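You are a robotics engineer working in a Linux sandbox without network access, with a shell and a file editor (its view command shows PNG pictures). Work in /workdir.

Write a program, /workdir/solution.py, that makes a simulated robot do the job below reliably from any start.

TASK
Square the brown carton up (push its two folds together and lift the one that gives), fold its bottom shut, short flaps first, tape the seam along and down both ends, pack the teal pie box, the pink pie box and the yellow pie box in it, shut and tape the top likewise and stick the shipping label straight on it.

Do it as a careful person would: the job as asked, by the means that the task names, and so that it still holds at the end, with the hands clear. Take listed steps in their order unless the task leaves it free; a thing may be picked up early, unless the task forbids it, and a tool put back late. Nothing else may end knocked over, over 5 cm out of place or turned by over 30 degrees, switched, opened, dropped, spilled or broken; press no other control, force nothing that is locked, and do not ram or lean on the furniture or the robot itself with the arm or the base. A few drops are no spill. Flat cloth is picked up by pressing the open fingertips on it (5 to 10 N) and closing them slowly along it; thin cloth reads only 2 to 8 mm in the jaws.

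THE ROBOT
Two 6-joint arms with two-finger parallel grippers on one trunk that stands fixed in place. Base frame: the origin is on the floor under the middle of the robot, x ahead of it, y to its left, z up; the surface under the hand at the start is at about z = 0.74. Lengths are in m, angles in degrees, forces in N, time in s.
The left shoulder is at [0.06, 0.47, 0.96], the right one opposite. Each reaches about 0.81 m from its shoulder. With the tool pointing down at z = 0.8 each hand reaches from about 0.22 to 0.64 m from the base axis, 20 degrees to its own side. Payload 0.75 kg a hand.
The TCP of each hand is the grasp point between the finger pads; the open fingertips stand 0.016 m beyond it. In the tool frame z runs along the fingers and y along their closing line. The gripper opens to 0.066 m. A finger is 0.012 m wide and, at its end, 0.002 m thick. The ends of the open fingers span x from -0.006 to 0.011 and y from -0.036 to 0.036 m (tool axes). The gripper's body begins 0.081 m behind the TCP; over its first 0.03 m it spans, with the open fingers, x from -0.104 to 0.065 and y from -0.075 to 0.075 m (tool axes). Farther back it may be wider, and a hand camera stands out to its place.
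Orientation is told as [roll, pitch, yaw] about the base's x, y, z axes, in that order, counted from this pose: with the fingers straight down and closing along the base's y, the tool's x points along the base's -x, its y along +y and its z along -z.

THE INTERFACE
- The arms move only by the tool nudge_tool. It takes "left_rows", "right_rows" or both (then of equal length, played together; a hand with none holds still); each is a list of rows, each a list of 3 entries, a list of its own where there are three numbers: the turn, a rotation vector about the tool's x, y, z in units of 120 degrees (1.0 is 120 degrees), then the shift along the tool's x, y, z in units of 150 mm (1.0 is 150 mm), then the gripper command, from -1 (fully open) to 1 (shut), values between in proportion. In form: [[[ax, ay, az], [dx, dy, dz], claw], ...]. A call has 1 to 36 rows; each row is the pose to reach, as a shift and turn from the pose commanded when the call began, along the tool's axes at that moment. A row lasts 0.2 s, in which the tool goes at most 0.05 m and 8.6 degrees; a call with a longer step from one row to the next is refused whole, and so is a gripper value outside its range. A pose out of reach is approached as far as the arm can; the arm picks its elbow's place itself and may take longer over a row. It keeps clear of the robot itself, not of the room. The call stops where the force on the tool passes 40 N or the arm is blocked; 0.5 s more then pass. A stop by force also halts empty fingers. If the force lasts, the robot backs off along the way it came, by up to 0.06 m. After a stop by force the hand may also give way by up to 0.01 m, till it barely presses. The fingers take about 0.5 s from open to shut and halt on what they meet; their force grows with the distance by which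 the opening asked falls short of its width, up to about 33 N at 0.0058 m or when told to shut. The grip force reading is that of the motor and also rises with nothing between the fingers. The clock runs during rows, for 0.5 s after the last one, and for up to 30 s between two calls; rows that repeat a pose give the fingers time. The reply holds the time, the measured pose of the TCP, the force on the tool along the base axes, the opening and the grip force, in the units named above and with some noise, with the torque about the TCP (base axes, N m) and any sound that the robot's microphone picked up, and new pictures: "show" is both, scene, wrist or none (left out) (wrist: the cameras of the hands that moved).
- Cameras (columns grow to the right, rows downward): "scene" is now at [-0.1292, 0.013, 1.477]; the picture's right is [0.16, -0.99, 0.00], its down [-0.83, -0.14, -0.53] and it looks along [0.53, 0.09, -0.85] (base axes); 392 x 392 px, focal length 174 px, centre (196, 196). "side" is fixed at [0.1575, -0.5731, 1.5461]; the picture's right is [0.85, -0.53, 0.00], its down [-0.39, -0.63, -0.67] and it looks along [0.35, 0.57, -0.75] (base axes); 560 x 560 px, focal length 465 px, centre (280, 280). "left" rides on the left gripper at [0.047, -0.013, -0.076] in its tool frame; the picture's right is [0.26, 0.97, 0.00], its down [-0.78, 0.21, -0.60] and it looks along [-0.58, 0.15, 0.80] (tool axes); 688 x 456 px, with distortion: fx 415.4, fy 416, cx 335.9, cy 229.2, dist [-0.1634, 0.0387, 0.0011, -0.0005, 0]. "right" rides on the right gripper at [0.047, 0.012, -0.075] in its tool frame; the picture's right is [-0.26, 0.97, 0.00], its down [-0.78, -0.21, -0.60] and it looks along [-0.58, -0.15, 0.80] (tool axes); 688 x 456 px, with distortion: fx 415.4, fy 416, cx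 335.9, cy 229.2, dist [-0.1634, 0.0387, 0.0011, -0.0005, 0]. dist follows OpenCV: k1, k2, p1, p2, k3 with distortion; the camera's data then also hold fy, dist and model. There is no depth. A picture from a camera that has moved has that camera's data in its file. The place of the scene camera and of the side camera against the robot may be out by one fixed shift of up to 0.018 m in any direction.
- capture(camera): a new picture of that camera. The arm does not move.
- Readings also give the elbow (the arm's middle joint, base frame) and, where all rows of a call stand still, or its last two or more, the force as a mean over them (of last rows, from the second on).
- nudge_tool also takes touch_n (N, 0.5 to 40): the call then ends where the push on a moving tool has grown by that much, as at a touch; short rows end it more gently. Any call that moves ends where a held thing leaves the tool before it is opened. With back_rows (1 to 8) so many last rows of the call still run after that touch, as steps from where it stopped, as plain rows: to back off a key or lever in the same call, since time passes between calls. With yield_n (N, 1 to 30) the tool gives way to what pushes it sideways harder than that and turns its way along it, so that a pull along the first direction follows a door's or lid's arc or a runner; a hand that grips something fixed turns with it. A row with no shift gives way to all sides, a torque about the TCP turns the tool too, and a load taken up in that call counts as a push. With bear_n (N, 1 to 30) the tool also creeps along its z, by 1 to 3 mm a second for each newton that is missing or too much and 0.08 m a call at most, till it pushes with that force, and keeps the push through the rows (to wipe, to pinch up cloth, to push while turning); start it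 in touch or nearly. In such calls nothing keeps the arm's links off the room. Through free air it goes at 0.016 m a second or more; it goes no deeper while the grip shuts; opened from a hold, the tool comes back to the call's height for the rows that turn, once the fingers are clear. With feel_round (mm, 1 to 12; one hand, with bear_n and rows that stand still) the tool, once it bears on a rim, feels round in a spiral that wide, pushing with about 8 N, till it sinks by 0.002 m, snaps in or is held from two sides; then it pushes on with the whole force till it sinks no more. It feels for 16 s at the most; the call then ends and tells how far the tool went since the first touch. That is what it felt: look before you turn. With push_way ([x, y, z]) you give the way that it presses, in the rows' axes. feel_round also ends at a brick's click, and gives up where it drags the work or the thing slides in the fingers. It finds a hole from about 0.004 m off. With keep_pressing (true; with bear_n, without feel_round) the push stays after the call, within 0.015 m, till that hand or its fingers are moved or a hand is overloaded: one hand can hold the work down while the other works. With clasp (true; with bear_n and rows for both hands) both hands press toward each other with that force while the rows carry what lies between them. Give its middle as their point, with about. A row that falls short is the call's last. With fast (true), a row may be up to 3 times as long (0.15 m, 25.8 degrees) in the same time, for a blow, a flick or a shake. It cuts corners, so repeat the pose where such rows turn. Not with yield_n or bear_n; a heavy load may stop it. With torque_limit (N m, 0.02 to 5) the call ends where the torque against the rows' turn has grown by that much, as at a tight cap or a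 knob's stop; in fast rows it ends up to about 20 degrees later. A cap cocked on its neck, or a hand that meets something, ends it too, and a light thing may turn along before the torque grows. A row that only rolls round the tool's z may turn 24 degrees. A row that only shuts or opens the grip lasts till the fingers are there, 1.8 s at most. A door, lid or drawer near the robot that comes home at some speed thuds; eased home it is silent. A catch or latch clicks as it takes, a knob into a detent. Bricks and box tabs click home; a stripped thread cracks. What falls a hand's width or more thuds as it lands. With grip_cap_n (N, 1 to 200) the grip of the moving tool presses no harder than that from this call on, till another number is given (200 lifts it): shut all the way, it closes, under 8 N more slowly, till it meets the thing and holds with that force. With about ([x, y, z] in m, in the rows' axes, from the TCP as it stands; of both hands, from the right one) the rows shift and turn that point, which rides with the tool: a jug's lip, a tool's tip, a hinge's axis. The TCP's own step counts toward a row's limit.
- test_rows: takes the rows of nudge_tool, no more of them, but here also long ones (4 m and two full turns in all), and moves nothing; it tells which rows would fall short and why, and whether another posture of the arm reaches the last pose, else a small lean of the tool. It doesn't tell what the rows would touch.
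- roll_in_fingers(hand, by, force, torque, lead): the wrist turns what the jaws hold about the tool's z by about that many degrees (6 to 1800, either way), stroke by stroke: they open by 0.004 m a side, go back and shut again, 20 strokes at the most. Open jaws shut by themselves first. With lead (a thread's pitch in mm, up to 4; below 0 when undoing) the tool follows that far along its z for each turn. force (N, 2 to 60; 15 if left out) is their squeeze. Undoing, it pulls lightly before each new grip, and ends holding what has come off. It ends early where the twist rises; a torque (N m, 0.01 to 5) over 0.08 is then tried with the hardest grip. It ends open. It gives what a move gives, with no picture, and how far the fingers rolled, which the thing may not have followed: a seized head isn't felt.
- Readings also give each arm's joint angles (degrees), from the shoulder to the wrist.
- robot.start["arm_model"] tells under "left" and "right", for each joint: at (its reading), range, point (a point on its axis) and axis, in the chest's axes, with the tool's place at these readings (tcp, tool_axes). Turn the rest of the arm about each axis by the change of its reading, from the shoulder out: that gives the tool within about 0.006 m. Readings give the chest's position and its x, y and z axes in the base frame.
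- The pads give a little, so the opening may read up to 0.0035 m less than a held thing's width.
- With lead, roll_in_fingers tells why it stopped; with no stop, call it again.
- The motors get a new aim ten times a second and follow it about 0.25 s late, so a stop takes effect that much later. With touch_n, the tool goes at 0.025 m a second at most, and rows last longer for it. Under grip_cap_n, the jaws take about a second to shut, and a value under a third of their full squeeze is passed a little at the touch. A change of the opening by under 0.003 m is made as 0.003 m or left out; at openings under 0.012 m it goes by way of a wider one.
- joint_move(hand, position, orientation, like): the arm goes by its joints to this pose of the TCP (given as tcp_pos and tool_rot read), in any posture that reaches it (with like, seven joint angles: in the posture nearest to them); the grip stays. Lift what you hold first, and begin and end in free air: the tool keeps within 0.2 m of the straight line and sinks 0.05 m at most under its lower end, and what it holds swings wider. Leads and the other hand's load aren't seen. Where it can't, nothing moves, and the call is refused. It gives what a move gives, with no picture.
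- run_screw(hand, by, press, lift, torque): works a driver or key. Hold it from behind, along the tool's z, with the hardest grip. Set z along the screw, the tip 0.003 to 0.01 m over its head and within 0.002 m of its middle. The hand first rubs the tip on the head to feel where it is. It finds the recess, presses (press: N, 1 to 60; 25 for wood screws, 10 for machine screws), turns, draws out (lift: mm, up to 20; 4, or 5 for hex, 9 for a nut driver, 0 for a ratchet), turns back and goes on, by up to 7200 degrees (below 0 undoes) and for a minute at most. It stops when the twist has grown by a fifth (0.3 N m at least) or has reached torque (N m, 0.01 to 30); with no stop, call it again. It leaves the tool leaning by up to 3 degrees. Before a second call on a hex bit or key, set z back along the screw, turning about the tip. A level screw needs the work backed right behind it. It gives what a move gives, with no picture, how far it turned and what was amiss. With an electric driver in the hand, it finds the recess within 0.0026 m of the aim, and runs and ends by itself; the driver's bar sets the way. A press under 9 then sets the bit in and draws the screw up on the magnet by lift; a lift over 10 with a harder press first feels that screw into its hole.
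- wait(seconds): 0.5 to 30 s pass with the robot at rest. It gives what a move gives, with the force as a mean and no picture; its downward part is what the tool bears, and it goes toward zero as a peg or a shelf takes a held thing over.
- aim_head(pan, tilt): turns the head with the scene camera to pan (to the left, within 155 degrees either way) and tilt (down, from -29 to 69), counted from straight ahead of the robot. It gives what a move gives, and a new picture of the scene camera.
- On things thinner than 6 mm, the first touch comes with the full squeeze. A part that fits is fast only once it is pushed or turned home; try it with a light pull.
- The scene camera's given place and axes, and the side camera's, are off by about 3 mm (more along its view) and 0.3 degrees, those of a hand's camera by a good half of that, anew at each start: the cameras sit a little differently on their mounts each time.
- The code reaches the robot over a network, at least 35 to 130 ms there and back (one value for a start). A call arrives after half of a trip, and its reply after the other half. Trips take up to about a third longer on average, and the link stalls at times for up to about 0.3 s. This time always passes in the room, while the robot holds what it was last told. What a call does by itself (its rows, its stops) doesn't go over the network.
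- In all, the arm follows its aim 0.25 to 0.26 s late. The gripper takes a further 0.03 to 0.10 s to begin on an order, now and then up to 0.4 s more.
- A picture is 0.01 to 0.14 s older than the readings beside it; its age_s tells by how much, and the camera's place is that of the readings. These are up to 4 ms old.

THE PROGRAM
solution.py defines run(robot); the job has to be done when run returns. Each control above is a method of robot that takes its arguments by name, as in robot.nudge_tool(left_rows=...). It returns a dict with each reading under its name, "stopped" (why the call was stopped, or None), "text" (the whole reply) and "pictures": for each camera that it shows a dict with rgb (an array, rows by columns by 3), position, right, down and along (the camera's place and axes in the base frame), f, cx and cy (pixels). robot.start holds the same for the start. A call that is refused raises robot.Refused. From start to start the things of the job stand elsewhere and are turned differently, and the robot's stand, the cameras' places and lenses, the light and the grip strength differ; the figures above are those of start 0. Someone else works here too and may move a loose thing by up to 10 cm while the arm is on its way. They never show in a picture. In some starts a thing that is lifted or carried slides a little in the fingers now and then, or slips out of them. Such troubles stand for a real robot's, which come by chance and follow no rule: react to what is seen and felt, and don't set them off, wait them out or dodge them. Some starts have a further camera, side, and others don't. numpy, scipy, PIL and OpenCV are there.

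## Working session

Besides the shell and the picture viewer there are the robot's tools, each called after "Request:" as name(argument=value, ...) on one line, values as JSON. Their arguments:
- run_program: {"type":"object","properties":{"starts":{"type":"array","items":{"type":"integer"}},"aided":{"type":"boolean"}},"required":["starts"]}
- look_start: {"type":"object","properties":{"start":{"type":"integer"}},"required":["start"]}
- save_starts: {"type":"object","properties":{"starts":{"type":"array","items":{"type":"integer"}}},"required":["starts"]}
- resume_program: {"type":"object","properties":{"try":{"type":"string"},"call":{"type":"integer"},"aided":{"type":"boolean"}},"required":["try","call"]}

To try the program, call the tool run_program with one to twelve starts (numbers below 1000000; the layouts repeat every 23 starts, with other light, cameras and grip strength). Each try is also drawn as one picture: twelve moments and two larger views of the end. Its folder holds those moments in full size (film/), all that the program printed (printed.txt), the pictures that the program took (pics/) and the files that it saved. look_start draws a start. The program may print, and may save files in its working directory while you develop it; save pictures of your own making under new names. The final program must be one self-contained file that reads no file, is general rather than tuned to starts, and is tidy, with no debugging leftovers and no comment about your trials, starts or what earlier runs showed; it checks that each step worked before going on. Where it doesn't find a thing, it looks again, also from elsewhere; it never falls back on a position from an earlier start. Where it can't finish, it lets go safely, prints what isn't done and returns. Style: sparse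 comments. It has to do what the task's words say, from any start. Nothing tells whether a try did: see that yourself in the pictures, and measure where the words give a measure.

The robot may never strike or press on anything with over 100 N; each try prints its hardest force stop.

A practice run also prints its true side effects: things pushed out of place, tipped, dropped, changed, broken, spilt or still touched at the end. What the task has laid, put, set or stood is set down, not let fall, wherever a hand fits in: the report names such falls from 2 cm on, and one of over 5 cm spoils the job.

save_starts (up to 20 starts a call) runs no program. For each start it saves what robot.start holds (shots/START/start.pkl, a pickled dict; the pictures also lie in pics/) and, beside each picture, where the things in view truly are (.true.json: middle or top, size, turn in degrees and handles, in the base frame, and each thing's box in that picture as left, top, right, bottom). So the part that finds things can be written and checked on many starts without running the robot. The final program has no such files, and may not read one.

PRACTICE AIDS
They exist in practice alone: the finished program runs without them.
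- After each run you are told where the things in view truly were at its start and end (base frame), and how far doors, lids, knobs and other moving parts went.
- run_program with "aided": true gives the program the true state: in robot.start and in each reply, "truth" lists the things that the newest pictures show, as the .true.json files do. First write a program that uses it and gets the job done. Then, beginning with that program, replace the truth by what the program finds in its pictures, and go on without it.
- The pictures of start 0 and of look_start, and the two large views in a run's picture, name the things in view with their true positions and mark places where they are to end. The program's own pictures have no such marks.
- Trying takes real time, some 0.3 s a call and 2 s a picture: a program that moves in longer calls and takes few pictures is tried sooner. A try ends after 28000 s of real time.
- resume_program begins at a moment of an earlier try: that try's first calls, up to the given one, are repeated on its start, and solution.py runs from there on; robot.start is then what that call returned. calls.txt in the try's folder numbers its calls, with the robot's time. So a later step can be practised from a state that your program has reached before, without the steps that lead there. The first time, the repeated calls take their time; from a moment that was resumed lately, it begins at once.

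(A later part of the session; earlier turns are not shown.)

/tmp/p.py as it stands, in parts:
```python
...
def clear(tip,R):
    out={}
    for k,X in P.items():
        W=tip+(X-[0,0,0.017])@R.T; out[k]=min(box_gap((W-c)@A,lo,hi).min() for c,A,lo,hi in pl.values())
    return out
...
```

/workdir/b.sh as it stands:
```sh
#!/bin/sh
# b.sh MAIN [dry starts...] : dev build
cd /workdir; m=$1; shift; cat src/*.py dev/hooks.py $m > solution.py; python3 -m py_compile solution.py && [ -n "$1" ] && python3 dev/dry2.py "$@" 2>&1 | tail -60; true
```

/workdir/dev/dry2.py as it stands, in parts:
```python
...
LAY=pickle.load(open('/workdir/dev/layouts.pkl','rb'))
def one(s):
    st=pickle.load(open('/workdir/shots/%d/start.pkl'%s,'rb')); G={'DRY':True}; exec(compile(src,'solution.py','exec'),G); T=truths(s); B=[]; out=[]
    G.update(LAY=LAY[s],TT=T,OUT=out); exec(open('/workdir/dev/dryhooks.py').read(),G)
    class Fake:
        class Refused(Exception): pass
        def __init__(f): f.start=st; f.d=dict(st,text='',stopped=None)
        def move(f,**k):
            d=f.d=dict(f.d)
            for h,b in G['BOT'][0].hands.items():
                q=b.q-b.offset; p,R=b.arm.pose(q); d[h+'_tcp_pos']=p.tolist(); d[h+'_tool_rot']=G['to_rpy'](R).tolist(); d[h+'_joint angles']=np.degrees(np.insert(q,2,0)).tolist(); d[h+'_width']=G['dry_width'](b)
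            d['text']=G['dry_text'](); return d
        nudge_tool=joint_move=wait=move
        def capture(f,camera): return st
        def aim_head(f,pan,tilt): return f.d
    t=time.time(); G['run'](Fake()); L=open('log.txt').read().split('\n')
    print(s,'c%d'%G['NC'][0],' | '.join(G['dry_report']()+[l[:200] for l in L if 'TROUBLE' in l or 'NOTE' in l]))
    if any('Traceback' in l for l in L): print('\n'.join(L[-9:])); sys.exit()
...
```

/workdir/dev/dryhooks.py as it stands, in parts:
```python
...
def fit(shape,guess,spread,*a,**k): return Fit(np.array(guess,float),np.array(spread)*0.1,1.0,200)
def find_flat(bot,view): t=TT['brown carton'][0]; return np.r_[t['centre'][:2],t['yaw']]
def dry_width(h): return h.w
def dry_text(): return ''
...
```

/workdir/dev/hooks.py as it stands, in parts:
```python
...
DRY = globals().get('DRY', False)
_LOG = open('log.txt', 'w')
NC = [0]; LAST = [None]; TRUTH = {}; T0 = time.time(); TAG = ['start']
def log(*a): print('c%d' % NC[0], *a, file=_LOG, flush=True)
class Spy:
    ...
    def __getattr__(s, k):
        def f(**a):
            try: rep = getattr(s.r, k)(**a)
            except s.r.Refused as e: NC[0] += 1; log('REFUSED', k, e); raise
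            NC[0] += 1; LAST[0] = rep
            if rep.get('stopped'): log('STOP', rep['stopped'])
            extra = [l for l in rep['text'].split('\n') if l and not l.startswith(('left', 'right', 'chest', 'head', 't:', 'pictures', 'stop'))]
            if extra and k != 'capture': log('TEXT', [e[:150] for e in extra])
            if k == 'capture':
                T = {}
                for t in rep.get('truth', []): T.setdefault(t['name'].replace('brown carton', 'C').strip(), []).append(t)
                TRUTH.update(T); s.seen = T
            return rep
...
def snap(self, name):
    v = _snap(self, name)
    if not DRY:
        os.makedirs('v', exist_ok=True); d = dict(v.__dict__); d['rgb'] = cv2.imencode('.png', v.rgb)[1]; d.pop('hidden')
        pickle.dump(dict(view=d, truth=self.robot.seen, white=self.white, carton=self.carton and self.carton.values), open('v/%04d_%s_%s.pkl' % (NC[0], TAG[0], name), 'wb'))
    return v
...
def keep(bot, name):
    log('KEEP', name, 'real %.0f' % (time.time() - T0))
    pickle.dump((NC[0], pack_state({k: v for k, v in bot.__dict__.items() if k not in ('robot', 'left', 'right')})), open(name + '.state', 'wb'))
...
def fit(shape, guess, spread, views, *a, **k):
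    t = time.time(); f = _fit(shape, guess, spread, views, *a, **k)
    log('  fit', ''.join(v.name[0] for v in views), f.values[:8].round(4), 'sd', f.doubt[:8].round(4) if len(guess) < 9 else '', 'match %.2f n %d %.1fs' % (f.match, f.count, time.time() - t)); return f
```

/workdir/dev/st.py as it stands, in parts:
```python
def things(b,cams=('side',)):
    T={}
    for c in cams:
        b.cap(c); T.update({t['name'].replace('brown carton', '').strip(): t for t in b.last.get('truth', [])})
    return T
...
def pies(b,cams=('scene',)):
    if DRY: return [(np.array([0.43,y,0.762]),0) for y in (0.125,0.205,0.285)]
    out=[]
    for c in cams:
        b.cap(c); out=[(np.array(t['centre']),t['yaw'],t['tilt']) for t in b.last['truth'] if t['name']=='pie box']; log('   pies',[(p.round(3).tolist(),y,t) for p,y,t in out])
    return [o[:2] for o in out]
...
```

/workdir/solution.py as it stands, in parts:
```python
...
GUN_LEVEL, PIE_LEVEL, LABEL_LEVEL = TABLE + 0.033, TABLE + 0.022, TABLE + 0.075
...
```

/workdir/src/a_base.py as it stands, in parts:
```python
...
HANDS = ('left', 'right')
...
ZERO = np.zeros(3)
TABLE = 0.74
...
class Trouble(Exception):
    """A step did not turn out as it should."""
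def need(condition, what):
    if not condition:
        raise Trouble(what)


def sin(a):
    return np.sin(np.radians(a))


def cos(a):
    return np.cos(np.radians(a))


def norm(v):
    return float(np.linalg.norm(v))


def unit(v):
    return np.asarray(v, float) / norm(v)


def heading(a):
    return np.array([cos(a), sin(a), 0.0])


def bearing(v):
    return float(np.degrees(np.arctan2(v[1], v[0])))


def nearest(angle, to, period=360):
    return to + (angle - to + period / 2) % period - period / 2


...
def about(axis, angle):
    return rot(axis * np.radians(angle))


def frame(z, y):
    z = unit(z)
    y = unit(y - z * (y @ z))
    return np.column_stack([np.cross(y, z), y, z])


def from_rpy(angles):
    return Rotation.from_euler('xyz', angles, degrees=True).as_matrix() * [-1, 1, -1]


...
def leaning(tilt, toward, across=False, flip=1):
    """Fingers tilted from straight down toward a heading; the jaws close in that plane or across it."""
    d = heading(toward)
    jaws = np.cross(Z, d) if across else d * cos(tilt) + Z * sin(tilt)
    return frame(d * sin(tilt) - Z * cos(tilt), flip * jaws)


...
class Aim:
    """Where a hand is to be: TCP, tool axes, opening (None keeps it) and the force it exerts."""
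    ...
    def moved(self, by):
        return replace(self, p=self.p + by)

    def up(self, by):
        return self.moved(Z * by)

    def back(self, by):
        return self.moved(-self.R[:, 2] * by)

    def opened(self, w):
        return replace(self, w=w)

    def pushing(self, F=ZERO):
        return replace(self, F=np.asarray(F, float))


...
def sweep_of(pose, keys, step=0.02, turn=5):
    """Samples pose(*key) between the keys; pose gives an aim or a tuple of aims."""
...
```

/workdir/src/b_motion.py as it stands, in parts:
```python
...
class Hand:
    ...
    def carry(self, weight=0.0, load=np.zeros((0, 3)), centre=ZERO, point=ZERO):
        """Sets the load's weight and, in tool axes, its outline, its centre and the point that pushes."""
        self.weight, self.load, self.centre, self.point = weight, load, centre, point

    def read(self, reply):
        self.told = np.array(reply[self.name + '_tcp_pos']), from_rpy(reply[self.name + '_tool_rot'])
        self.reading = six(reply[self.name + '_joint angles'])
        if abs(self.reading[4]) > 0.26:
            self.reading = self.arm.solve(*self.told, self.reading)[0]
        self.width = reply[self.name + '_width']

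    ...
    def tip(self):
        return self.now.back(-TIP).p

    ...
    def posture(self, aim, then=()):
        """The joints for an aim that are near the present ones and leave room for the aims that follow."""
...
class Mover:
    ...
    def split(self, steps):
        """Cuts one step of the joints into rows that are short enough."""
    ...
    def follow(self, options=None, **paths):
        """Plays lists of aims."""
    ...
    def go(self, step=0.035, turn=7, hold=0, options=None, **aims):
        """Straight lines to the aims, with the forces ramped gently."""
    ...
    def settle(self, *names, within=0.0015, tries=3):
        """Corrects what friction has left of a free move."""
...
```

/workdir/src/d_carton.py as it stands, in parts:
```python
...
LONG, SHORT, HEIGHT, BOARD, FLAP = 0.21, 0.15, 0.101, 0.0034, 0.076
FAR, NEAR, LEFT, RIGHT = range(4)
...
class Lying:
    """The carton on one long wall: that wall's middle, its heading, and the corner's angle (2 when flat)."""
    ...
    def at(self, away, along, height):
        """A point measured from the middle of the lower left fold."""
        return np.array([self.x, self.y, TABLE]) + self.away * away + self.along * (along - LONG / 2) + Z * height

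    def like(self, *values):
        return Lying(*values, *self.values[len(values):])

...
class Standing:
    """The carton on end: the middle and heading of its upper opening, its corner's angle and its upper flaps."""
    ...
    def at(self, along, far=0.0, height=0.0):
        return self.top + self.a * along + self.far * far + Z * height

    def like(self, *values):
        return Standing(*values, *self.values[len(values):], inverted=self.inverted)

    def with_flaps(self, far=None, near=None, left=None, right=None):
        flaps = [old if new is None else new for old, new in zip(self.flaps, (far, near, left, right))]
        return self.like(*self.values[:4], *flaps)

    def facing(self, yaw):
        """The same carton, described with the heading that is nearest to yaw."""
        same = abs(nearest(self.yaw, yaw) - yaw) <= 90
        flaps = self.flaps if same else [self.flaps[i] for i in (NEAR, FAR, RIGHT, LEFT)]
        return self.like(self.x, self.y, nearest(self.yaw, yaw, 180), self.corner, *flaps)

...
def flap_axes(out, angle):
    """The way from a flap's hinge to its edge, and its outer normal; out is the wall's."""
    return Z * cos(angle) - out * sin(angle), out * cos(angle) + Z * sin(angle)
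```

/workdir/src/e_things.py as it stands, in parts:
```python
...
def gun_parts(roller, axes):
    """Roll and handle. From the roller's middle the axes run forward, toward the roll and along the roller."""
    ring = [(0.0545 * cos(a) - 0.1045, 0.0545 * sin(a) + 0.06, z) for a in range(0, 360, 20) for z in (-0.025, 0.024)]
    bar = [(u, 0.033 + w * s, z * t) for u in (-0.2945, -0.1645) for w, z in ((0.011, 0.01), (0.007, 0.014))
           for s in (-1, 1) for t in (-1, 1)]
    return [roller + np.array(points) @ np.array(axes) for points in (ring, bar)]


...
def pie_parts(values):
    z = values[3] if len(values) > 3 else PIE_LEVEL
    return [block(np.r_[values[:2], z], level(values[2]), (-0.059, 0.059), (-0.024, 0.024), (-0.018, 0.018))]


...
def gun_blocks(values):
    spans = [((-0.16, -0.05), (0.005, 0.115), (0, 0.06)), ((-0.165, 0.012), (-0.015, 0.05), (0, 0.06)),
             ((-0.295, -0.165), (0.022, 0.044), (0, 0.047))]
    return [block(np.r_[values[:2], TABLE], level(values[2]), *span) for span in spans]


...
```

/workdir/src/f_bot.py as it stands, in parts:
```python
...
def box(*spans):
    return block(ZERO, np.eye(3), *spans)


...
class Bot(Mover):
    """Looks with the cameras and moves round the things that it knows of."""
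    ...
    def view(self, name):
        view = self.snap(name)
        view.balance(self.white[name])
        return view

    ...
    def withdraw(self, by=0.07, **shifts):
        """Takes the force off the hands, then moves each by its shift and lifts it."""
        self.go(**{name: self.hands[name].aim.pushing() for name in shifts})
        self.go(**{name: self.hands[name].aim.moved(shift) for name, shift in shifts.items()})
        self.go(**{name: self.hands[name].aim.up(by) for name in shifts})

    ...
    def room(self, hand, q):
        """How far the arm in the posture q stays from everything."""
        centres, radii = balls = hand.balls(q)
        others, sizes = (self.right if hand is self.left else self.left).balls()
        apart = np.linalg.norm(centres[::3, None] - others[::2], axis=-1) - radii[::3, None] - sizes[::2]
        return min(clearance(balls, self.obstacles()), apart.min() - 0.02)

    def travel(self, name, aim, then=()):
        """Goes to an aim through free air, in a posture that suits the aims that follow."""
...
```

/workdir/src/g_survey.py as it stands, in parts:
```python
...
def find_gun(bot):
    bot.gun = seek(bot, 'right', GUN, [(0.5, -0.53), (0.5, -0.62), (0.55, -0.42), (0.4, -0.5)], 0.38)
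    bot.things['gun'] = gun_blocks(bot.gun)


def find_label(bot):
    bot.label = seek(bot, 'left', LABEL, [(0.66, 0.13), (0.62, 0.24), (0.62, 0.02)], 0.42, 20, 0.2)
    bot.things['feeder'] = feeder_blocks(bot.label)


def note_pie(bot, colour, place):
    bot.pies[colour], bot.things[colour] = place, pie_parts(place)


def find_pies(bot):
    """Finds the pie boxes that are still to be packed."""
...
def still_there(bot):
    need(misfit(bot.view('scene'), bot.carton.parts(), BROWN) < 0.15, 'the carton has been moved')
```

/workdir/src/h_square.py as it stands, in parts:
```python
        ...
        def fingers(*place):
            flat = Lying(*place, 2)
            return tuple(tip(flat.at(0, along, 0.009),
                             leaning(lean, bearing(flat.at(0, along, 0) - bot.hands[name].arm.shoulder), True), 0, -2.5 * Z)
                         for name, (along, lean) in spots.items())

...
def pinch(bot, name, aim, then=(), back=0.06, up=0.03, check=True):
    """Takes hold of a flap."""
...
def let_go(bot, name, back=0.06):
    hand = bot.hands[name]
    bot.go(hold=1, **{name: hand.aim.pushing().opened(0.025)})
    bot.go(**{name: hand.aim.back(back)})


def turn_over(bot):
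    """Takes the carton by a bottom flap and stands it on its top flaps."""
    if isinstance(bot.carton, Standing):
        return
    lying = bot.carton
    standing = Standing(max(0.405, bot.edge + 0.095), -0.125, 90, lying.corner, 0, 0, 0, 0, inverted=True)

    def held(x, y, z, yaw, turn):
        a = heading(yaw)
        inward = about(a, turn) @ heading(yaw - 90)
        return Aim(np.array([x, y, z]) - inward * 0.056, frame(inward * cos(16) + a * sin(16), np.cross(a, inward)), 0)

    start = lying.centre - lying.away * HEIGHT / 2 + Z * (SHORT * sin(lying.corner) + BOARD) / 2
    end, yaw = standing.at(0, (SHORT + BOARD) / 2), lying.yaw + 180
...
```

```bash
cd /workdir && grep -h -A4 -E "^def (lean|tip)\(" dev/*.py | head -24
cat > src/i_fold.py <<'E'
# ---------------------------------------------------------------- folding the flaps

WORK = 0.397, -0.114, 150


def flap_pinch(carton, side, angle=0, along=0.0, lean=0, flip=-1, F=ZERO):
    """The jaws round a long flap: side is 1 for the far one and -1 for the near one."""
    edge, normal = flap_axes(carton.far * side, angle)
    hinge = carton.at(along - side * SHORT / 2 * cos(carton.corner), side * SHORT / 2 * sin(carton.corner))
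    R = frame(-edge * cos(lean) - carton.a * sin(lean), flip * side * normal)
    return Aim(hinge + edge * 0.055 + normal * BOARD / 2, R, 0, F)


def short_push(carton, end, angle, far, lean, side, gap=0.0, force=0.0, radius=None):
    """The shut fingers on the outside of a short flap: end is 1 for the left one and -1 for the right one."""
    out = carton.a * end
    edge, normal = flap_axes(out, angle)
    radius = radius or np.interp(angle, (50, 100, 135), (0.064, 0.045, 0.035))
    hinge = carton.at(end * LONG / 2 - far * cos(carton.corner), far, -0.004)
    R = about(-carton.a, side) @ leaning(np.interp(angle, (0, 60, 130), lean), bearing(-out), flip=-end)
    return tip(hinge + edge * radius + normal * (BOARD + 0.002 + gap), R, 0, -normal * force)


def squared_about(carton, side):
    """The carton with right corners and its far or near wall left in place."""
    return carton.like(*carton.at(-side * SHORT / 2 * cos(carton.corner))[:2], carton.yaw, 90)


def slide(bot, goal, side=-1, along=0.0, via=()):
    """Drags the standing carton by a long flap to the goal (x, y, yaw), and keeps hold of it."""
    carton = bot.carton
    angle = carton.flaps[FAR if side > 0 else NEAR]

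    def held(*place):
        return flap_pinch(carton.like(*place), side, angle, along)

    path = sweep_of(held, [carton.values[:3], *via, goal], 0.012, 4)
    pinch(bot, 'right', held(*carton.values[:3]), path)
    bot.follow(right=path)
    bot.settle('right', within=0.002)
    bot.carton = carton.like(*goal)


def near_to(carton, goal, within=(0.01, 0.01, 5)):
    return (abs(np.subtract(carton.values[:3], goal)) < within).all()


def fold_left_short(bot):
    """The right hand holds the far wall while the left one squares the corners and folds the left flap."""
    carton = bot.carton
    square = squared_about(carton, 1)
    pinch(bot, 'right', flap_pinch(carton, 1, carton.flaps[FAR], -0.05, -16))
    hold = bot.right.aim

    def push(angle, far=0.058, **how):
        return short_push(square, 1, angle, far, (35, 28, 16), 24, **how)

    start = push(0, -0.055, gap=0.02 + SHORT * max(0, cos(carton.corner)), radius=0.01)
    bot.travel('left', start.up(0.1), [push(angle) for angle in range(0, 140, 20)])
    bot.go(left=start)
    bot.go(step=0.008, hold=1, left=push(0, -0.055, gap=-0.003, force=0.5, radius=0.01))
    bot.go(left=push(0, -0.055, gap=0.025, radius=0.01))
    bot.go(left=push(0, gap=0.025))
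    bot.settle('left')
    bot.go(step=0.008, left=push(0))
    angles = np.arange(2, 137, 4)
    bot.follow(left=[push(angle, force=2) for angle in angles],
               right=[hold.pushing(square.a * np.interp(angle, (0, 10, 100, 130), (0, 2, 2, 0))) for angle in angles])
    bot.follow(left=[push(angle) for angle in range(130, 45, -8)], right=[hold])
    bot.carton = square.with_flaps(left=66)
    bot.withdraw(0.04, left=0.04 * square.a - 0.02 * square.far + 0.04 * Z)
    let_go(bot, 'right')
    look(bot, *HANDS)


def fold_right_short(bot):
    """The left hand holds the near wall while the right one folds the right flap."""
    carton = bot.carton
    pinch(bot, 'left', flap_pinch(carton, -1, carton.flaps[NEAR], 0.065, 30, 1))
    hold = bot.left.aim

    def push(angle, **how):
        return short_push(carton, -1, angle, np.interp(angle, (70, 115), (-0.035, 0.015)), (30, 25, 16),
                          np.interp(angle, (70, 120), (0, 12)), **how)

    bot.travel('right', push(0, gap=0.03).up(0.05), [push(angle) for angle in range(0, 130, 20)])
    bot.go(right=push(0, gap=0.03))
    bot.go(step=0.008, right=push(0))
    angles = np.arange(4, 122, 4)
    bot.follow(right=[push(angle, force=min(4, 1 + angle / 4)) for angle in angles],
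               left=[hold.pushing(-carton.a * np.interp(angle, (0, 30, 60, 100), (1, 4.5, 4, 0))) for angle in angles])
    bot.follow(right=[push(angle) for angle in range(116, 40, -8)], left=[hold])
    bot.carton = carton.with_flaps(right=58)
    bot.withdraw(right=ZERO)
    let_go(bot, 'left')
    look(bot, *HANDS)


def fold_bottom_shorts(bot):
    for flap, fold in ((LEFT, fold_left_short), (RIGHT, fold_right_short)):
        if bot.carton.flaps[flap] < 42:
            bot.carton = bot.carton.facing(90)
            if not near_to(bot.carton, upturned(bot), (0.025, 0.025, 12)):
                slide(bot, upturned(bot))
                let_go(bot, 'right')
                look(bot, *HANDS)
            fold(bot)
            need(bot.carton.flaps[flap] >= 42, 'a short flap did not stay folded')


def fold_top_shorts(bot):
    """Both hands fold the short flaps at once, so that their pushes cancel."""
    carton = bot.carton
    if min(carton.flaps[LEFT], carton.flaps[RIGHT]) >= 42:
        return

    def push(angle, **how):
        sides = {'left': (1, np.interp(angle, (60, 120), (0, 10))), 'right': (-1, np.interp(angle, (60, 120), (20, 10)))}
        return {name: short_push(carton, end, angle, 0, (28, 25, 18), side, **how) for name, (end, side) in sides.items()}

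    def play(steps):
        bot.follow(**{name: [step[name] for step in steps] for name in HANDS})

    for name, aim in push(0, gap=0.025).items():
        bot.travel(name, aim.up(0.05), [push(angle)[name] for angle in range(0, 140, 20)])
    still_there(bot)
    bot.go(**push(0, gap=0.025))
    bot.go(step=0.008, **push(0))
    play([push(angle, force=min(3, 1 + angle / 4)) for angle in range(2, 132, 4)])
    play([push(angle) for angle in range(126, 50, -8)])
    bot.carton = carton.with_flaps(left=66, right=66)
    bot.withdraw(0.08, left=ZERO, right=ZERO)
    look(bot, *HANDS)
    need(min(bot.carton.flaps[LEFT], bot.carton.flaps[RIGHT]) >= 42, 'the short flaps did not stay folded')


def bring_to_work(bot):
    """Puts the carton where it is shut, taped and labelled."""
    for _ in range(3):
        bot.carton = bot.carton.facing(WORK[2])
        if near_to(bot.carton, WORK):
            return
        slide(bot, WORK)
        let_go(bot, 'right')
        look(bot, *HANDS)
    need(near_to(bot.carton, WORK, (0.02, 0.02, 8)), 'the carton could not be slid into place')


def near_sweep(carton, angle, gap=0.0, force=0.0):
    """One finger of the left hand on the near flap; once that is shut, the other one rests on the far flap."""
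    w = 0.034
    edge, normal = flap_axes(-carton.far, angle)
    spot = carton.at(0.05, w / 2 - SHORT / 2, 0.004) + edge * (SHORT - w) / 2 + normal * (BOARD + gap)
    return tip(spot, leaning(45, carton.yaw + 180, True, -1), w, -normal * force)


def shut_long_flaps(bot):
    """Ends with the left hand holding both long flaps down."""
    carton = bot.carton
    far, near = carton.flaps[FAR], carton.flaps[NEAR]

    def twist(angle, down=0.0):
        return flap_pinch(carton, 1, angle, 0.09, 50, F=-down * Z)

    def across_shorts(height, far=0.015, down=0.0):
        R = about(-carton.a, 20) @ leaning(46.5, carton.yaw)
        return tip(carton.at(0.055, far, height), R, 0, -down * Z, x=0.006)

    def on_far_flap(angle, down=0.0):
        height = BOARD + 0.002 + (SHORT / 2 - 0.02) * cos(angle) / sin(angle)
        return tip(carton.at(-0.04, 0.02, height), leaning(25, carton.yaw, True), 0, -down * Z)

    pinch(bot, 'left', twist(far), [twist(angle) for angle in range(0, 80, 10)])
    if far < 30:
        bot.travel('right', across_shorts(0.13))
        bot.go(right=across_shorts(0.05))
        bot.go(step=0.008, hold=1, right=across_shorts(-0.005, down=10))
        bot.follow(left=[twist(angle, 2) for angle in np.linspace(far, 40, 9)])
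        bot.go(right=across_shorts(0.02, 0.005))
        bot.go(right=across_shorts(0.11, 0))
    bot.follow(left=[twist(angle, 4) for angle in np.linspace(max(far, 40), 70, 7)])
    bot.carton = carton.with_flaps(70, near, 88, 88)
    bot.travel('right', on_far_flap(70).up(0.09))
    bot.go(right=on_far_flap(70).up(0.012))
    bot.go(step=0.005, right=on_far_flap(70, 4))
    bot.go(hold=1, left=twist(70).opened(0.008))
    bot.go(step=0.015, left=twist(70).opened(0.008).back(0.04))
    bot.go(step=0.004, hold=1, right=on_far_flap(90, 10))
    need(bot.right.tip[2] < carton.top[2] + 0.017, 'the far flap did not shut')
    bot.go(left=bot.left.aim.moved(0.09 * Z + 0.01 * carton.a))
    start = near_sweep(carton, near, 0.018)
    bot.go(left=start.up(0.05))
    bot.go(left=start)
    bot.go(step=0.006, left=near_sweep(carton, near))
    bot.follow(left=[near_sweep(carton, angle, force=np.interp(angle - near, (0, 30, 90 - near + 1e-3), (1, 4, 7)))
                     for angle in np.linspace(near, 90, 18)])
    bot.go(hold=1, left=near_sweep(carton, 90, force=9))
    bot.carton = carton.with_flaps(90, 90, 90, 90)
    bot.withdraw(0.03, right=0.02 * Z)
    bot.go(right=bot.right.aim.moved(0.07 * Z + 0.08 * heading(carton.yaw + 130)))
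    look(bot, 'right')
    need(min(bot.carton.flaps) > 75, 'the flaps did not shut')


E
cat > src/j_tape.py <<'E'
# ---------------------------------------------------------------- taping

ROLLER = 0.012


class Grip:
    """How the gun sits in the right hand: the fingers' pitch, and the TCP's place along and over the handle."""

    def __init__(self, pitch, along=-0.19, over=-0.006):
        self.values = pitch, along, over
        self.R, self.p = from_rpy((0, -pitch, 0)) @ about(Z, 180), np.array([along, 0.033, over])

    def parts(self, aim):
        axes = aim.R @ self.R.T
        return gun_parts(aim.p - axes @ self.p, axes.T)

    def load(self, hand):
        outline = np.concatenate([*gun_parts(ZERO, np.eye(3)), box((-ROLLER, ROLLER), (-ROLLER, 0.03), (-0.026, 0.026))])
        hand.carry(4.5, (outline - self.p) @ self.R, ([-0.13, 0.045, 0] - self.p) @ self.R, -self.p @ self.R)

    def rolling(self, carton, along, height, lean, F=ZERO):
        """The roller's middle over the seam, with the handle leaning ahead."""
        forward, ahead = -Z * cos(lean) - carton.a * sin(lean), carton.a * cos(lean) - Z * sin(lean)
        axes = np.column_stack([forward, -ahead, -carton.far])
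        return Aim(carton.at(along, 0, height) + axes @ self.p, axes @ self.R, 0, F)


def on_handle(gun, lean=25, along=-0.183, over=-0.002):
    axes = about(Z, gun[2])
    R = axes @ about(X, -12) @ from_rpy((0, -lean, 0)) @ about(Z, 180)
    return Aim(np.r_[gun[:2], GUN_LEVEL] + axes @ [along, 0.033, over], R, 0.045)


def take_gun(bot, then):
    for _ in range(3):
        find_gun(bot)
        bot.travel('right', on_handle(bot.gun).back(0.09).up(0.1).moved(0.08 * heading(bot.gun[2])).opened(0.066), then)
        closer = find(bot.view('right'), GUN, bot.gun, 0.2, bot.carton.parts())
        if closer is not None and norm(closer[:2] - bot.gun[:2]) < 0.03:
            bot.gun = closer
            break
    else:
        raise Trouble('the tape gun was not seen from close by')
    aim = on_handle(bot.gun)
    bot.go(right=aim.back(0.07))
    bot.go(step=0.015, hold=1, right=aim)
    bot.settle('right')
    bot.grip('right', 0, 4, grip_cap_n=200)
    need(0.017 < bot.right.width < 0.027, 'the fingers missed the handle of the tape gun')
    del bot.things['gun']
    Grip(50).load(bot.right)
    bot.go(step=0.015, hold=2, right=bot.right.aim.up(0.2))


def measure_grip(bot, grip):
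    views = [bot.view('right'), bot.view('scene')]
    return Grip(*grip.values)


def return_gun(bot, grip):
    """Lays the gun where it was taken from; it comes down nose first and levels itself in the fingers."""
    aim = on_handle(bot.gun, 28, *grip.values[1:]).opened(0)
    hand = bot.right
    bot.travel('right', aim.up(0.16), [aim.up(0.08), aim])
    bot.go(step=0.02, right=aim.up(0.1))
    hand.weight = 2
    bot.go(step=0.008, right=aim.up(0.02))
    hand.carry()
    bot.go(step=0.005, hold=1, right=aim.up(0.003))
    bot.grip('right', 0.045)
    bot.go(right=hand.aim.back(0.08))
    bot.things['gun'] = gun_blocks(bot.gun)


def steadying(carton, down=0.0):
    return tip(carton.at(0.03, 0.058, 0.005), leaning(48, carton.yaw + 90, True), 0.05, -down * Z)


def run_tape(bot, grip):
    """Rolls up one end, along the seam and down the other end; the corners are rounded in the air."""
    carton = bot.carton
    wall, top = LONG / 2 + BOARD + ROLLER, BOARD / 2 + ROLLER

    def roller(along, height, lean, F=ZERO):
        return grip.rolling(carton, along, height, lean, F)

    bot.go(right=roller(-wall - 0.02, 0.035, -15))
    bot.go(right=roller(-wall - 0.014, -0.054, -15))
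    bot.settle('right')
    [inward] = bot.touch(right=roller(-wall, -0.054, -15, 3 * carton.a))
    bot.go(step=0.005, right=roller(-wall, -0.008, -15, 3 * carton.a).moved(inward))
    bot.go(hold=1, right=roller(-wall - 0.006, -0.008, -15))
    bot.go(step=0.008, right=roller(-wall - 0.006, top + 0.014, -15))
    bot.go(step=0.008, right=roller(-0.097, top + 0.012, -15))
    bot.settle('right')
    [down] = bot.touch(right=roller(-0.097, top, -15, -5 * Z))
    force = 0.4 * carton.a - 5.3 * Z
    bot.go(step=0.006, right=roller(-0.06, top, -15, force).moved(down))
    bot.go(step=0.006, turn=3, right=roller(0, top, 10, force).moved(down))
    bot.withdraw(0.015, left=0.015 * Z)
    bot.go(left=steadying(carton).up(0.03))
    bot.go(left=steadying(carton))
    bot.go(hold=1, left=steadying(carton, 8))
    bot.go(step=0.006, hold=1, right=roller(0.098, top, 10, force).moved(down))
    bot.go(right=roller(0.1, top + 0.008, 10).moved(down))
    bot.go(step=0.008, turn=5, right=roller(wall + 0.014, top + 0.006, 58).moved(down))
    bot.go(step=0.008, right=roller(wall + 0.013, -0.01, 60).moved(down))
    bot.settle('right')
    [inward] = bot.touch(right=roller(wall, -0.011, 60, -3 * carton.a).moved(down))
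    bot.go(step=0.005, hold=1, right=roller(wall, -0.053, 60, -3 * carton.a - 0.5 * Z).moved(down + inward))
    bot.go(right=roller(wall + 0.004, -0.053, 60).moved(down))
    away = (0.004, -0.053, 60), (0.015, -0.056, 55), (0.03, -0.056, 40), (0.055, -0.04, 30), (0.07, 0, 25), (0.07, 0.04, 25), (0.04, 0.09, 20)
    bot.follow(right=sweep_of(lambda out, *rest: roller(wall + out, *rest), away, 0.01, 3))
    bot.withdraw(0.03, left=0.02 * Z)
    bot.go(left=bot.left.aim.moved(0.06 * Z + 0.12 * heading(carton.yaw - 60)), right=roller(0.05, 0.13, 10))


def shut_and_tape(bot):
    shut_long_flaps(bot)
    grip = Grip(50)
    course = [grip.rolling(bot.carton, *key) for key in ((-0.14, 0.06, -15), (-0.12, -0.05, -15), (0, 0.015, 10), (0.12, -0.05, 60))]
    take_gun(bot, course)
    try:
        bot.travel('right', course[0], course)
        bot.settle('right')
        grip = measure_grip(bot, grip)
        grip.load(bot.right)
        run_tape(bot, grip)
    finally:
        return_gun(bot, grip)
    look(bot, *HANDS)
    need(min(bot.carton.flaps) > 75, 'the tape does not hold the flaps')


E
cat > src/k_pack.py <<'E'
# ---------------------------------------------------------------- turning back and packing

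def clasp(x, y, z, line, turn, dip, gap=0.0, force=5.0):
    """Both open grippers astride opposite upright edges; line runs from the right hand to the left one."""
    spun = about(heading(line), turn)
    aims = []
    for side in (1, -1):
        out = heading(line) * side
        R = frame(-out * cos(dip) - spun[:, 2] * sin(dip), -spun @ heading(line + 90))
        corner = (-0.004 if R[:, 0] @ out > 0 else 0.006) * min(1, abs(dip) / 9)
        aims.append(tip(np.array([x, y, z]) + out * (0.105 + gap), R, 0.066, -out * force, x=corner))
    return tuple(aims)


def turn_back(bot):
    """Lifts the carton between both hands and turns it on to its taped bottom."""
    carton = bot.carton
    if not carton.inverted:
        return
    x, y, line = max(0.385, bot.edge + 0.075), -0.11, 100
    keys = [(carton.x, carton.y, TABLE + 0.088, carton.yaw - 28, 0, 33), (carton.x, carton.y, TABLE + 0.11, carton.yaw - 28, 0, 30),
            (x, y, TABLE + 0.19, line, 0, 10), (x, y, TABLE + 0.19, line, -90, 0), (x, y, TABLE + 0.19, line, -180, -10),
            (x, y, TABLE + 0.11, line, -180, -35), (x, y, TABLE + 0.087, line, -180, -35)]
    paths = dict(zip(HANDS, zip(*sweep_of(clasp, keys, 0.01, 4))))

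    def both(key, gap=0.0, force=0.0):
        return dict(zip(HANDS, clasp(*key, gap, force)))

    for name, aim in both(keys[0], 0.02).items():
        bot.travel(name, aim.up(0.13), paths[name])
    still_there(bot)
    bot.go(**both(keys[0], 0.02))
    bot.go(step=0.015, **both(keys[0], 0.006))
    bot.settle(*HANDS)
    bot.left.firm = bot.right.firm = True
    try:
        bot.go(hold=2, **both(keys[0], force=5))
        bot.follow(**paths)
        bot.go(hold=1, **both(keys[-1]))
    finally:
        bot.left.firm = bot.right.firm = False
    bot.carton = Standing(x, y, line - 32, 90, 0, 0, 0, 0, inverted=False)
    bot.go(**both(keys[-1], 0.05))
    bot.withdraw(0.11, left=ZERO, right=ZERO)
    look(bot, *HANDS, also=[carton])
    need(not bot.carton.inverted, 'the carton did not turn over')


def packing_place(bot):
    """Near the pie boxes, but with room for the hand that picks them."""
    nearest_pie = min(bot.pies[colour][1] for colour in PIES if colour not in bot.packed)
    return max(0.345, bot.edge + 0.06), min(-0.045, nearest_pie - 0.162), 0


def open_for_packing(bot):
    """Turns the carton across, and bends its right long flap outward to make room for the gripper."""
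    find_pies(bot)
    goal = packing_place(bot)
    for _ in range(3):
        bot.carton = bot.carton.facing(0)
        if near_to(bot.carton, goal, (0.012, 0.012, 7)):
            break
        slide(bot, goal, 1, -0.078, [(goal[0] + 0.01, min(goal[1], -0.1), 0)] if abs(bot.carton.yaw) > 15 else [])
        let_go(bot, 'right')
        look(bot, *HANDS)
    carton = bot.carton
    if carton.flaps[FAR] > -33:
        bend_flap(bot, -97, -50)
        need(bot.carton.flaps[FAR] <= -33, 'the flap did not stay open')


def bend_flap(bot, to, rest):
    """The left hand holds the near flap while the right one bends the far flap to an angle and back to its rest."""
    carton = bot.carton
    angles = [(carton.flaps[FAR],), (to,), (rest,)]
    path = sweep_of(lambda angle: flap_pinch(carton, 1, angle, -0.078), angles)
    pinch(bot, 'right', flap_pinch(carton, 1, carton.flaps[FAR], -0.078), path)
    pinch(bot, 'left', flap_pinch(carton, -1, carton.flaps[NEAR], 0.035, -15), check=False)
    bot.follow(right=path, left=[bot.left.aim.pushing(-2 * Z)])
    bot.carton = carton.with_flaps(far=rest)
    for name in HANDS:
        let_go(bot, name)
    look(bot, *HANDS)


def pie_hold(centre, yaw, tilt=0.0, lean=7, w=0.0):
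    """The jaws across a pie box, the camera toward yaw; tilt turns the box about its length."""
    axes = about(heading(yaw), tilt)
    return tip(centre + axes @ (0.003 * Z - 0.003 * heading(yaw)), axes @ leaning(lean, yaw + 180, True, -1), w)


def take_pie(bot, colour):
    for _ in range(3):
        place = bot.pies[colour]
        centre = np.r_[place[:2], PIE_LEVEL]
        yaws = [nearest(place[2], 90, 360) + by for by in (0, -180, 180)]
        options = [(bot.room(bot.left, bot.left.posture(pie_hold(centre, yaw, w=0.066).up(0.05))), yaw) for yaw in yaws if -40 < yaw < 220]
        yaw = max(options, key=lambda option: min(option[0], 0.02) - abs(option[1] - 90) / 1e4)[1]
        bot.travel('left', pie_hold(centre, yaw, w=0.066).up(0.14).moved(0.05 * heading(yaw + 180)))
        closer = find(bot.view('left'), PIES[colour], place, 0.16, bot.carton.parts())
        if closer is None:
            find_pies(bot)
            continue
        note_pie(bot, colour, closer)
        if norm(closer[:2] - place[:2]) < 0.02:
            break
    else:
        raise Trouble('the %s pie box was not seen from close by' % colour)
    aim = pie_hold(np.r_[closer[:2], PIE_LEVEL], nearest(closer[2], yaw, 180), w=0.066)
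    bot.go(left=aim.up(0.03))
    bot.settle('left')
    bot.go(step=0.012, left=aim)
    bot.settle('left')
    bot.grip('left', 0, 5, grip_cap_n=6)
    need(0.042 < bot.left.width < 0.052, 'the fingers missed the %s pie box' % colour)
    del bot.things[colour]
    bot.left.carry(1.0, (pie_parts(closer)[0] - aim.p) @ aim.R)
    bot.go(step=0.012, left=bot.left.aim.up(0.04))
    bot.go(left=bot.left.aim.up(0.13))


def pack_pie(bot, colour):
    if colour in bot.packed:
        return
    along, tilt, height = ((0.05, -18, 0.0335), (-0.05, 18, 0.0335), (0, 0, 0.0225))[len(bot.packed)]
    look(bot, 'right')
    take_pie(bot, colour)
    still_there(bot)
    carton = bot.carton

    def held(along, near, height, tilt, lean, w=0.0):
        centre = carton.at(along, -near) * [1, 1, 0] + Z * (TABLE + height)
        return pie_hold(centre, carton.yaw + 90, tilt, lean, w)

    way = [(0, 0.1, 0.215, 0, 18), (0, 0.005, 0.215, 0, 18), (0, -0.004, 0.19, 0, 16), (along, -0.005, 0.12, tilt, 7),
           (along, -0.005, height + 0.02, tilt, 7)]
    bot.travel('left', held(*way[0]), [held(*key) for key in way])
    bot.follow(left=sweep_of(held, way[:4]))
    bot.settle('left')
    bot.go(step=0.02, left=held(*way[4]))
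    bot.settle('left')
    bot.go(step=0.007, hold=1, left=held(along, -0.005, height, tilt, 7))
    need(bot.left.width > 0.042, 'the %s pie box slipped out of the fingers' % colour)
    bot.left.carry()
    bot.grip('left', 0.057)
    bot.packed.append(colour)
    bot.follow(left=sweep_of(lambda *key: held(*key, 0.057), way[::-1]))


def ready_top(bot):
    """Bends the opened flap back, and turns the carton to where it is shut."""
    carton = bot.carton.facing(0)
    if min(carton.flaps[FAR], carton.flaps[NEAR]) < -25:
        look(bot, *HANDS)
        bot.carton = bot.carton.facing(0)
        bend_flap(bot, 22, -3)
    bot.carton = bot.carton.facing(WORK[2] - 180)
    if not near_to(bot.carton, (*WORK[:2], WORK[2] - 180), (0.03, 0.03, 12)):
        slide(bot, (*WORK[:2], WORK[2] - 180), 1, 0, [(bot.carton.x + 0.015, -0.1, bot.carton.yaw)])
        let_go(bot, 'right')
        look(bot, *HANDS)
    bring_to_work(bot)


E
cat > src/l_label.py <<'E'
# ---------------------------------------------------------------- the label

LABEL_OFF = 0.037


def stick_label(bot):
    """Lifts the label by its free end, lays it along the far flap, other end first, and dabs it down."""
    carton = bot.carton = bot.carton.facing(WORK[2])
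    find_label(bot)

    def taking(into, height=0.0, w=0.0):
        edge = np.r_[bot.label[:2], LABEL_LEVEL]
        return tip(edge + heading(bot.label[2]) * into + Z * height, leaning(70, bot.label[2]), w)

    def laying(along, height, w=0.0):
        return tip(carton.at(along, LABEL_OFF, height), leaning(62, carton.yaw + 180), w)

    def dabbing(along, height=0.004, down=0.0):
        return tip(carton.at(along, LABEL_OFF, height), leaning(35, carton.yaw, True), 0.04, -down * Z)

    def dab(along):
        bot.go(right=dabbing(along, 0.022))
        bot.touch(right=dabbing(along, down=4))
        bot.go(right=dabbing(along, 0.022))

    bot.travel('left', taking(-0.05, 0.06, 0.03), [taking(0), laying(0.05, 0.05), laying(0.05, 0.01)])
    bot.go(left=taking(-0.03, 0, 0.03))
    bot.settle('left')
    bot.view('left')
    bot.go(step=0.01, left=taking(0.014, 0, 0.03))
    bot.settle('left')
    bot.grip('left', 0, 3, grip_cap_n=200)
    bot.follow(left=sweep_of(taking, [(0.014, 0), (0.016, 0.015), (0.014, 0.04), (0.005, 0.08), (-0.02, 0.12)], 0.008))
    bot.left.carry(0, box((-0.038, 0.038), (-0.035, 0.035), (0, 0.115)))
    bot.travel('left', laying(0.03, 0.12))
    bot.left.carry()
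    still_there(bot)
    keys = [(0.022, 0.09), (0.024, 0.068), (0.034, 0.045), (0.041, 0.025), (0.043, 0.009)]
    bot.go(left=laying(*keys[0]))
    bot.settle('left')
    bot.follow(left=sweep_of(laying, keys, 0.006))
    bot.travel('right', dabbing(-0.04, 0.1))
    for along in (-0.04, -0.015):
        dab(along)
    bot.go(hold=1, left=laying(0.043, 0.011, 0.006))
    bot.go(step=0.008, left=laying(0.085, 0.012, 0.006))
    bot.go(left=laying(0.15, 0.08, 0.03))
    for along in (0.015, 0.042):
        dab(along)
    bot.go(right=dabbing(0, 0.1))
    look(bot, *HANDS)


E
cat > dev/m2.py <<'E'
STAGES = [('cal', calibrate), ('things', find_things), ('square', square_up), ('over', turn_over), ('shorts', fold_bottom_shorts),
          ('work', bring_to_work), ('tape', shut_and_tape), ('back', turn_back), ('open', open_for_packing),
          *[(c, lambda bot, c=c: pack_pie(bot, c)) for c in PIES], ('ready', ready_top), ('shorts2', fold_top_shorts),
          ('work2', bring_to_work), ('tape2', shut_and_tape), ('label', stick_label)]
def stages(bot, first, last):
    names = [n for n, _ in STAGES]
    try:
        for n, f in STAGES[names.index(first):names.index(last) + 1]:
            TAG[0] = n; f(bot); keep(bot, n)
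    except Trouble as e: log('TROUBLE', TAG[0], e); post(bot)
    except Exception: log(traceback.format_exc())
def post(bot):
    if not DRY:
        for c in ('scene', 'left', 'right'): bot.snap(c)
        log('  truth', true_carton(bot))
E
cat > dev/r.py <<'E'
def run(robot): stages(Bot(Spy(robot)), 'cal', 'label')
E
sed -i 's|cat src/\*.py dev/hooks.py \$m|cat src/*.py dev/hooks.py dev/m2.py $m|' b.sh
python3 - <<'E'
def sub(f,a,b):
    s=open(f).read(); assert a in s,(f,a); open(f,'w').write(s.replace(a,b,1))
sub('/workdir/src/h_square.py','''def turn_over(bot):''','''def upturned(bot):
    return max(0.405, bot.edge + 0.095), -0.125, 90


def turn_over(bot):''')
sub('/workdir/src/h_square.py','Standing(max(0.405, bot.edge + 0.095), -0.125, 90, lying.corner','Standing(*upturned(bot), lying.corner')
sub('/workdir/dev/dryhooks.py',"def find_flat(bot,view): t=TT['brown carton'][0]; return np.r_[t['centre'][:2],t['yaw']]\ndef dry_width(h): return h.w","""def misfit(*a): return 0
def find(view,kind,*a):
    if kind is FLAT: t=TT['brown carton'][0]; return np.r_[t['centre'][:2],t['yaw']]
    if kind is GUN: return LAY['gun']
    if kind is LABEL: t=TT['shipping label'][0]; return np.r_[np.array(t['centre'][:2])-heading(t['yaw']+90)[:2]*0.057,t['yaw']+90]
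    P=sorted(TT['pie box'],key=lambda t:norm(t['centre'][:2]-LAY['pies']['teal'][:2])); t=P[list(PIES.values()).index(kind)]; return np.r_[t['centre'][:2],t['yaw']%180]
def dry_width(h):
    if h.w: return h.w
    n=[f.name for f in traceback.extract_stack()]
    return 0.022 if 'take_gun' in n or h.weight>1.5 else 0.047 if 'pack_pie' in n else 0.0023
_drag=drag_flat
def drag_flat(bot):
    global look
    _l=look
    def look(bot,*n):
        a=bot.right.q_low; bot.carton=Lying(max(0.464,bot.edge+0.152),-0.075,-90,2); _l(bot,*n)
    bot.right.q_low=0
    try: _drag(bot)
    finally: look=_l
def touch(s,depth=0,**aims):
    s.go(**aims); return [ZERO]*len(aims)
Bot.touch=touch""")
E
cat >> dev/hooks.py <<'E'
def true_carton(bot):
    """(x, y, yaw, corner, flaps) as the truth has it, in the terms of bot.carton."""
    T = {k[1:].strip(): v[0] for k, v in TRUTH.items() if k[0] == 'C' and k in FRESH}
    walls = [T[k]['now'] for k in ('left wall', 'right wall') if k in T] or [180 - T[k]['now'] for k in ('back wall',) if k in T]
    if not walls: return None
    th = np.mean(walls); e = np.array([-cos(th), sin(th), 0]); A, B = [], []
    M = {'': -0.0765 * e, 'back wall': 0.0765 * e, 'left wall': X * 0.1067, 'right wall': -X * 0.1067}
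    for k, m in M.items():
        if k in T: A.append(m); B.append(T[k]['centre'])
        for end, sg in (('top', 1), ('bottom', -1)):
            f = (k.split()[0] if k else 'front') + ' %s flap' % end
            if f in T:
                an = T[f]['now']; lg = k in ('', 'back wall'); n = unit(m * Y) if lg else np.sign(m[0]) * np.array([sin(th), cos(th), 0])
                A.append(m + Z * sg * ((0.0505 if lg else 0.0465) + 0.038 * cos(an)) - n * 0.038 * sin(an)); B.append(T[f]['centre'])
    if len(A) < 4: return None
    A, B = np.array(A), np.array(B); R = Rotation.align_vectors(B - B.mean(0), A - A.mean(0))[0].as_matrix(); c = B.mean(0) - R @ A.mean(0)
    fl = lambda w, end: T.get('%s %s flap' % (w, end), {}).get('now', np.nan)
    if abs(R[2, 2]) < 0.9: p = c + R @ M['']; return np.r_[p[:2], nearest(bearing(-R[:, 0]), -90), th, R[2, 1]]
    end = 'bottom' if R[2, 2] < 0 else 'top'; inv = R[2, 2] < 0
    s = Standing(*c[:2], bearing(R[:, 0]), th if inv else 180 - th, *[fl(w, end) for w in (('back', 'front') if inv else ('front', 'back')) + ('left', 'right')], inverted=inv)
    return np.r_[s.facing(bot.carton.yaw).values, abs(R[2, 2])]
def short(v): return None if v is None else ' '.join('%.0f' % (x * (1000 if i < 2 else 1)) if abs(x) > 1 or i < 2 or x == 0 else '%.2f' % x for i, x in enumerate(v))
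_look = look; _refit = refit; _misfit = misfit; _find = find; _touch = Bot.touch; _need = need
def refit(views, guess):
    QUIET[0] = 1; s, c = _refit(views, guess); QUIET[0] = 0; SCORES.append('%.2f' % s); return s, c
def look(bot, *n, **k):
    SCORES.clear(); FRESH.clear(); old = bot.carton.values
    try: return _look(bot, *n, **k)
    finally: log('look', TAG[0], ','.join(SCORES), '| exp', short(old), '| got', short(bot.carton.values), '| true', DRY or short(true_carton(bot)))
def misfit(*a):
    m = _misfit(*a); QUIET[0] or log('  misfit %.2f' % m); return m
def find(view, kind, *a):
    QUIET[0] = 1; r = _find(view, kind, *a); QUIET[0] = 0; t = None
    if kind is GUN and 'red tape gun' in FRESH: e = TRUTH['red tape gun'][0]; t = np.r_[(e['centre'] + about(Z, e['yaw']) @ [.1425, -.05, 0])[:2], e['yaw']]
    if kind is LABEL and 'shipping label' in FRESH: e = TRUTH['shipping label'][0]; t = np.r_[(e['centre'] - heading(e['yaw'] + 90) * 0.057)[:2], e['yaw'] + 90]
    if 'pie' in kind.name and 'pie box' in FRESH and r is not None: e = min(TRUTH['pie box'], key=lambda e: norm(r[:2] - e['centre'][:2])); t = np.r_[e['centre'][:2], nearest(e['yaw'], r[2], 180)]
    log('find', kind.name, short(r), 'm%.2f' % LASTFIT[0].match, '| err', None if t is None or r is None else short(r - t)); return r
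def touch(self, *a, **k):
    r = _touch(self, *a, **k); log('  touch', {n[0]: round(float(o @ unit(k[n].F)) * 1e3, 1) for n, o in zip(k, r)}); return r
Bot.touch = touch
E
python3 - <<'E'
def sub(f,a,b):
    s=open(f).read(); assert a in s,(f,a); open(f,'w').write(s.replace(a,b,1))
f='/workdir/dev/hooks.py'
sub(f,"NC = [0];","FRESH = set(); QUIET = [0]; SCORES = []; LASTFIT = [None]; NC = [0];")
sub(f,"TRUTH.update(T); s.seen = T","TRUTH.update(T); FRESH.update(T); s.seen = T")
sub(f,"            NC[0] += 1; LAST[0] = rep\n","            NC[0] += 1; LAST[0] = rep\n            if k == 'nudge_tool' and TAG[0] != 'cal' and not DRY: print(NC[0], [f.lineno for f in traceback.extract_stack()[-7:-1] if f.name not in ('call', 'send', 'run', 'follow', 'go')], *['%s %s F%s w%.4f' % (h[0], rep[h + '_tcp_pos'], rep[h + '_wrist_force'], rep[h + '_width']) for h in HANDS if h + '_rows' in a], file=_CALLS, flush=True)\n")
sub(f,"_LOG = open('log.txt', 'w')","_LOG = open('log.txt', 'w'); _CALLS = open('moves.txt', 'w')")
sub(f,"    log('  fit',","    LASTFIT[0] = f\n    QUIET[0] or log('  fit',")
sub(f,"if extra and k != 'capture': log('TEXT', [e[:150] for e in extra])","if extra and k != 'capture': log('  TEXT', [e[:150] for e in extra])")
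E
./b.sh dev/r.py 22 2>&1 | tr '|' '\n' | cut -c1-200
```

```text
def tip(p, R, y=0.0, x=0.0):
    return np.array(p, float) - R @ [x, y, 0.017], R
--
def tip(p, R, y=0.0, x=0.0, **k):
    return dict(p=np.array(p, float) - R @ [x, y, 0.017], R=R, **k)
def hd(a): return np.array([np.cos(np.radians(a)), np.sin(np.radians(a)), 0])
def lean(t,az,wide=False,sg=1):
    t=np.radians(t); d=hd(az); return axes(d*np.sin(t)-Z*np.cos(t),sg*(np.cross(Z,d) if wide else d*np.cos(t)+Z*np.sin(t)))
def row(d,F=O3): return (d['p'],d['R'],d['w'],d.get('F',F))
--
def lean(t,az,wide=False,sg=1):
    t=np.radians(t); d=hd(az); return axes(d*np.sin(t)-Z*np.cos(t),sg*(np.cross(Z,d) if wide else d*np.cos(t)+Z*np.sin(t)))
def run(robot):
    b = Bot(robot)
    RL=lean(28,-90,True); RR=lean(50,0,sg=1); X=0.465; w=0.06
--
def lean(t,sg=1):
    t=np.radians(t); return axes([0,np.sin(t),-np.cos(t)],[sg,0,0])
def run(robot):
    b = Bot(robot)
    RL=lean(-28); X=0.465
--
def lean(t,sg=1):
    t=np.radians(t); return axes([0,np.sin(t),-np.cos(t)],[sg,0,0])
22 c210 lift_fold:1242 l:robot -1 
 lift_fold:1243 l:robot -16 
 lift_fold:1244 l:robot -14 
 lift_fold:1247 l:robot -10 
 lift_fold:1248 l:robot -1 
 withdraw:984 l:robot -1 
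 withdraw:985 l:robot 1 
 T/face:973 l:carton -0 
 push_folds:1290 r:gun 3 
 push_folds:1292 r:gun 3 
 turn_over:1358 arms 18 
 c210 TROUBLE tape the right hand cannot reach its place
```

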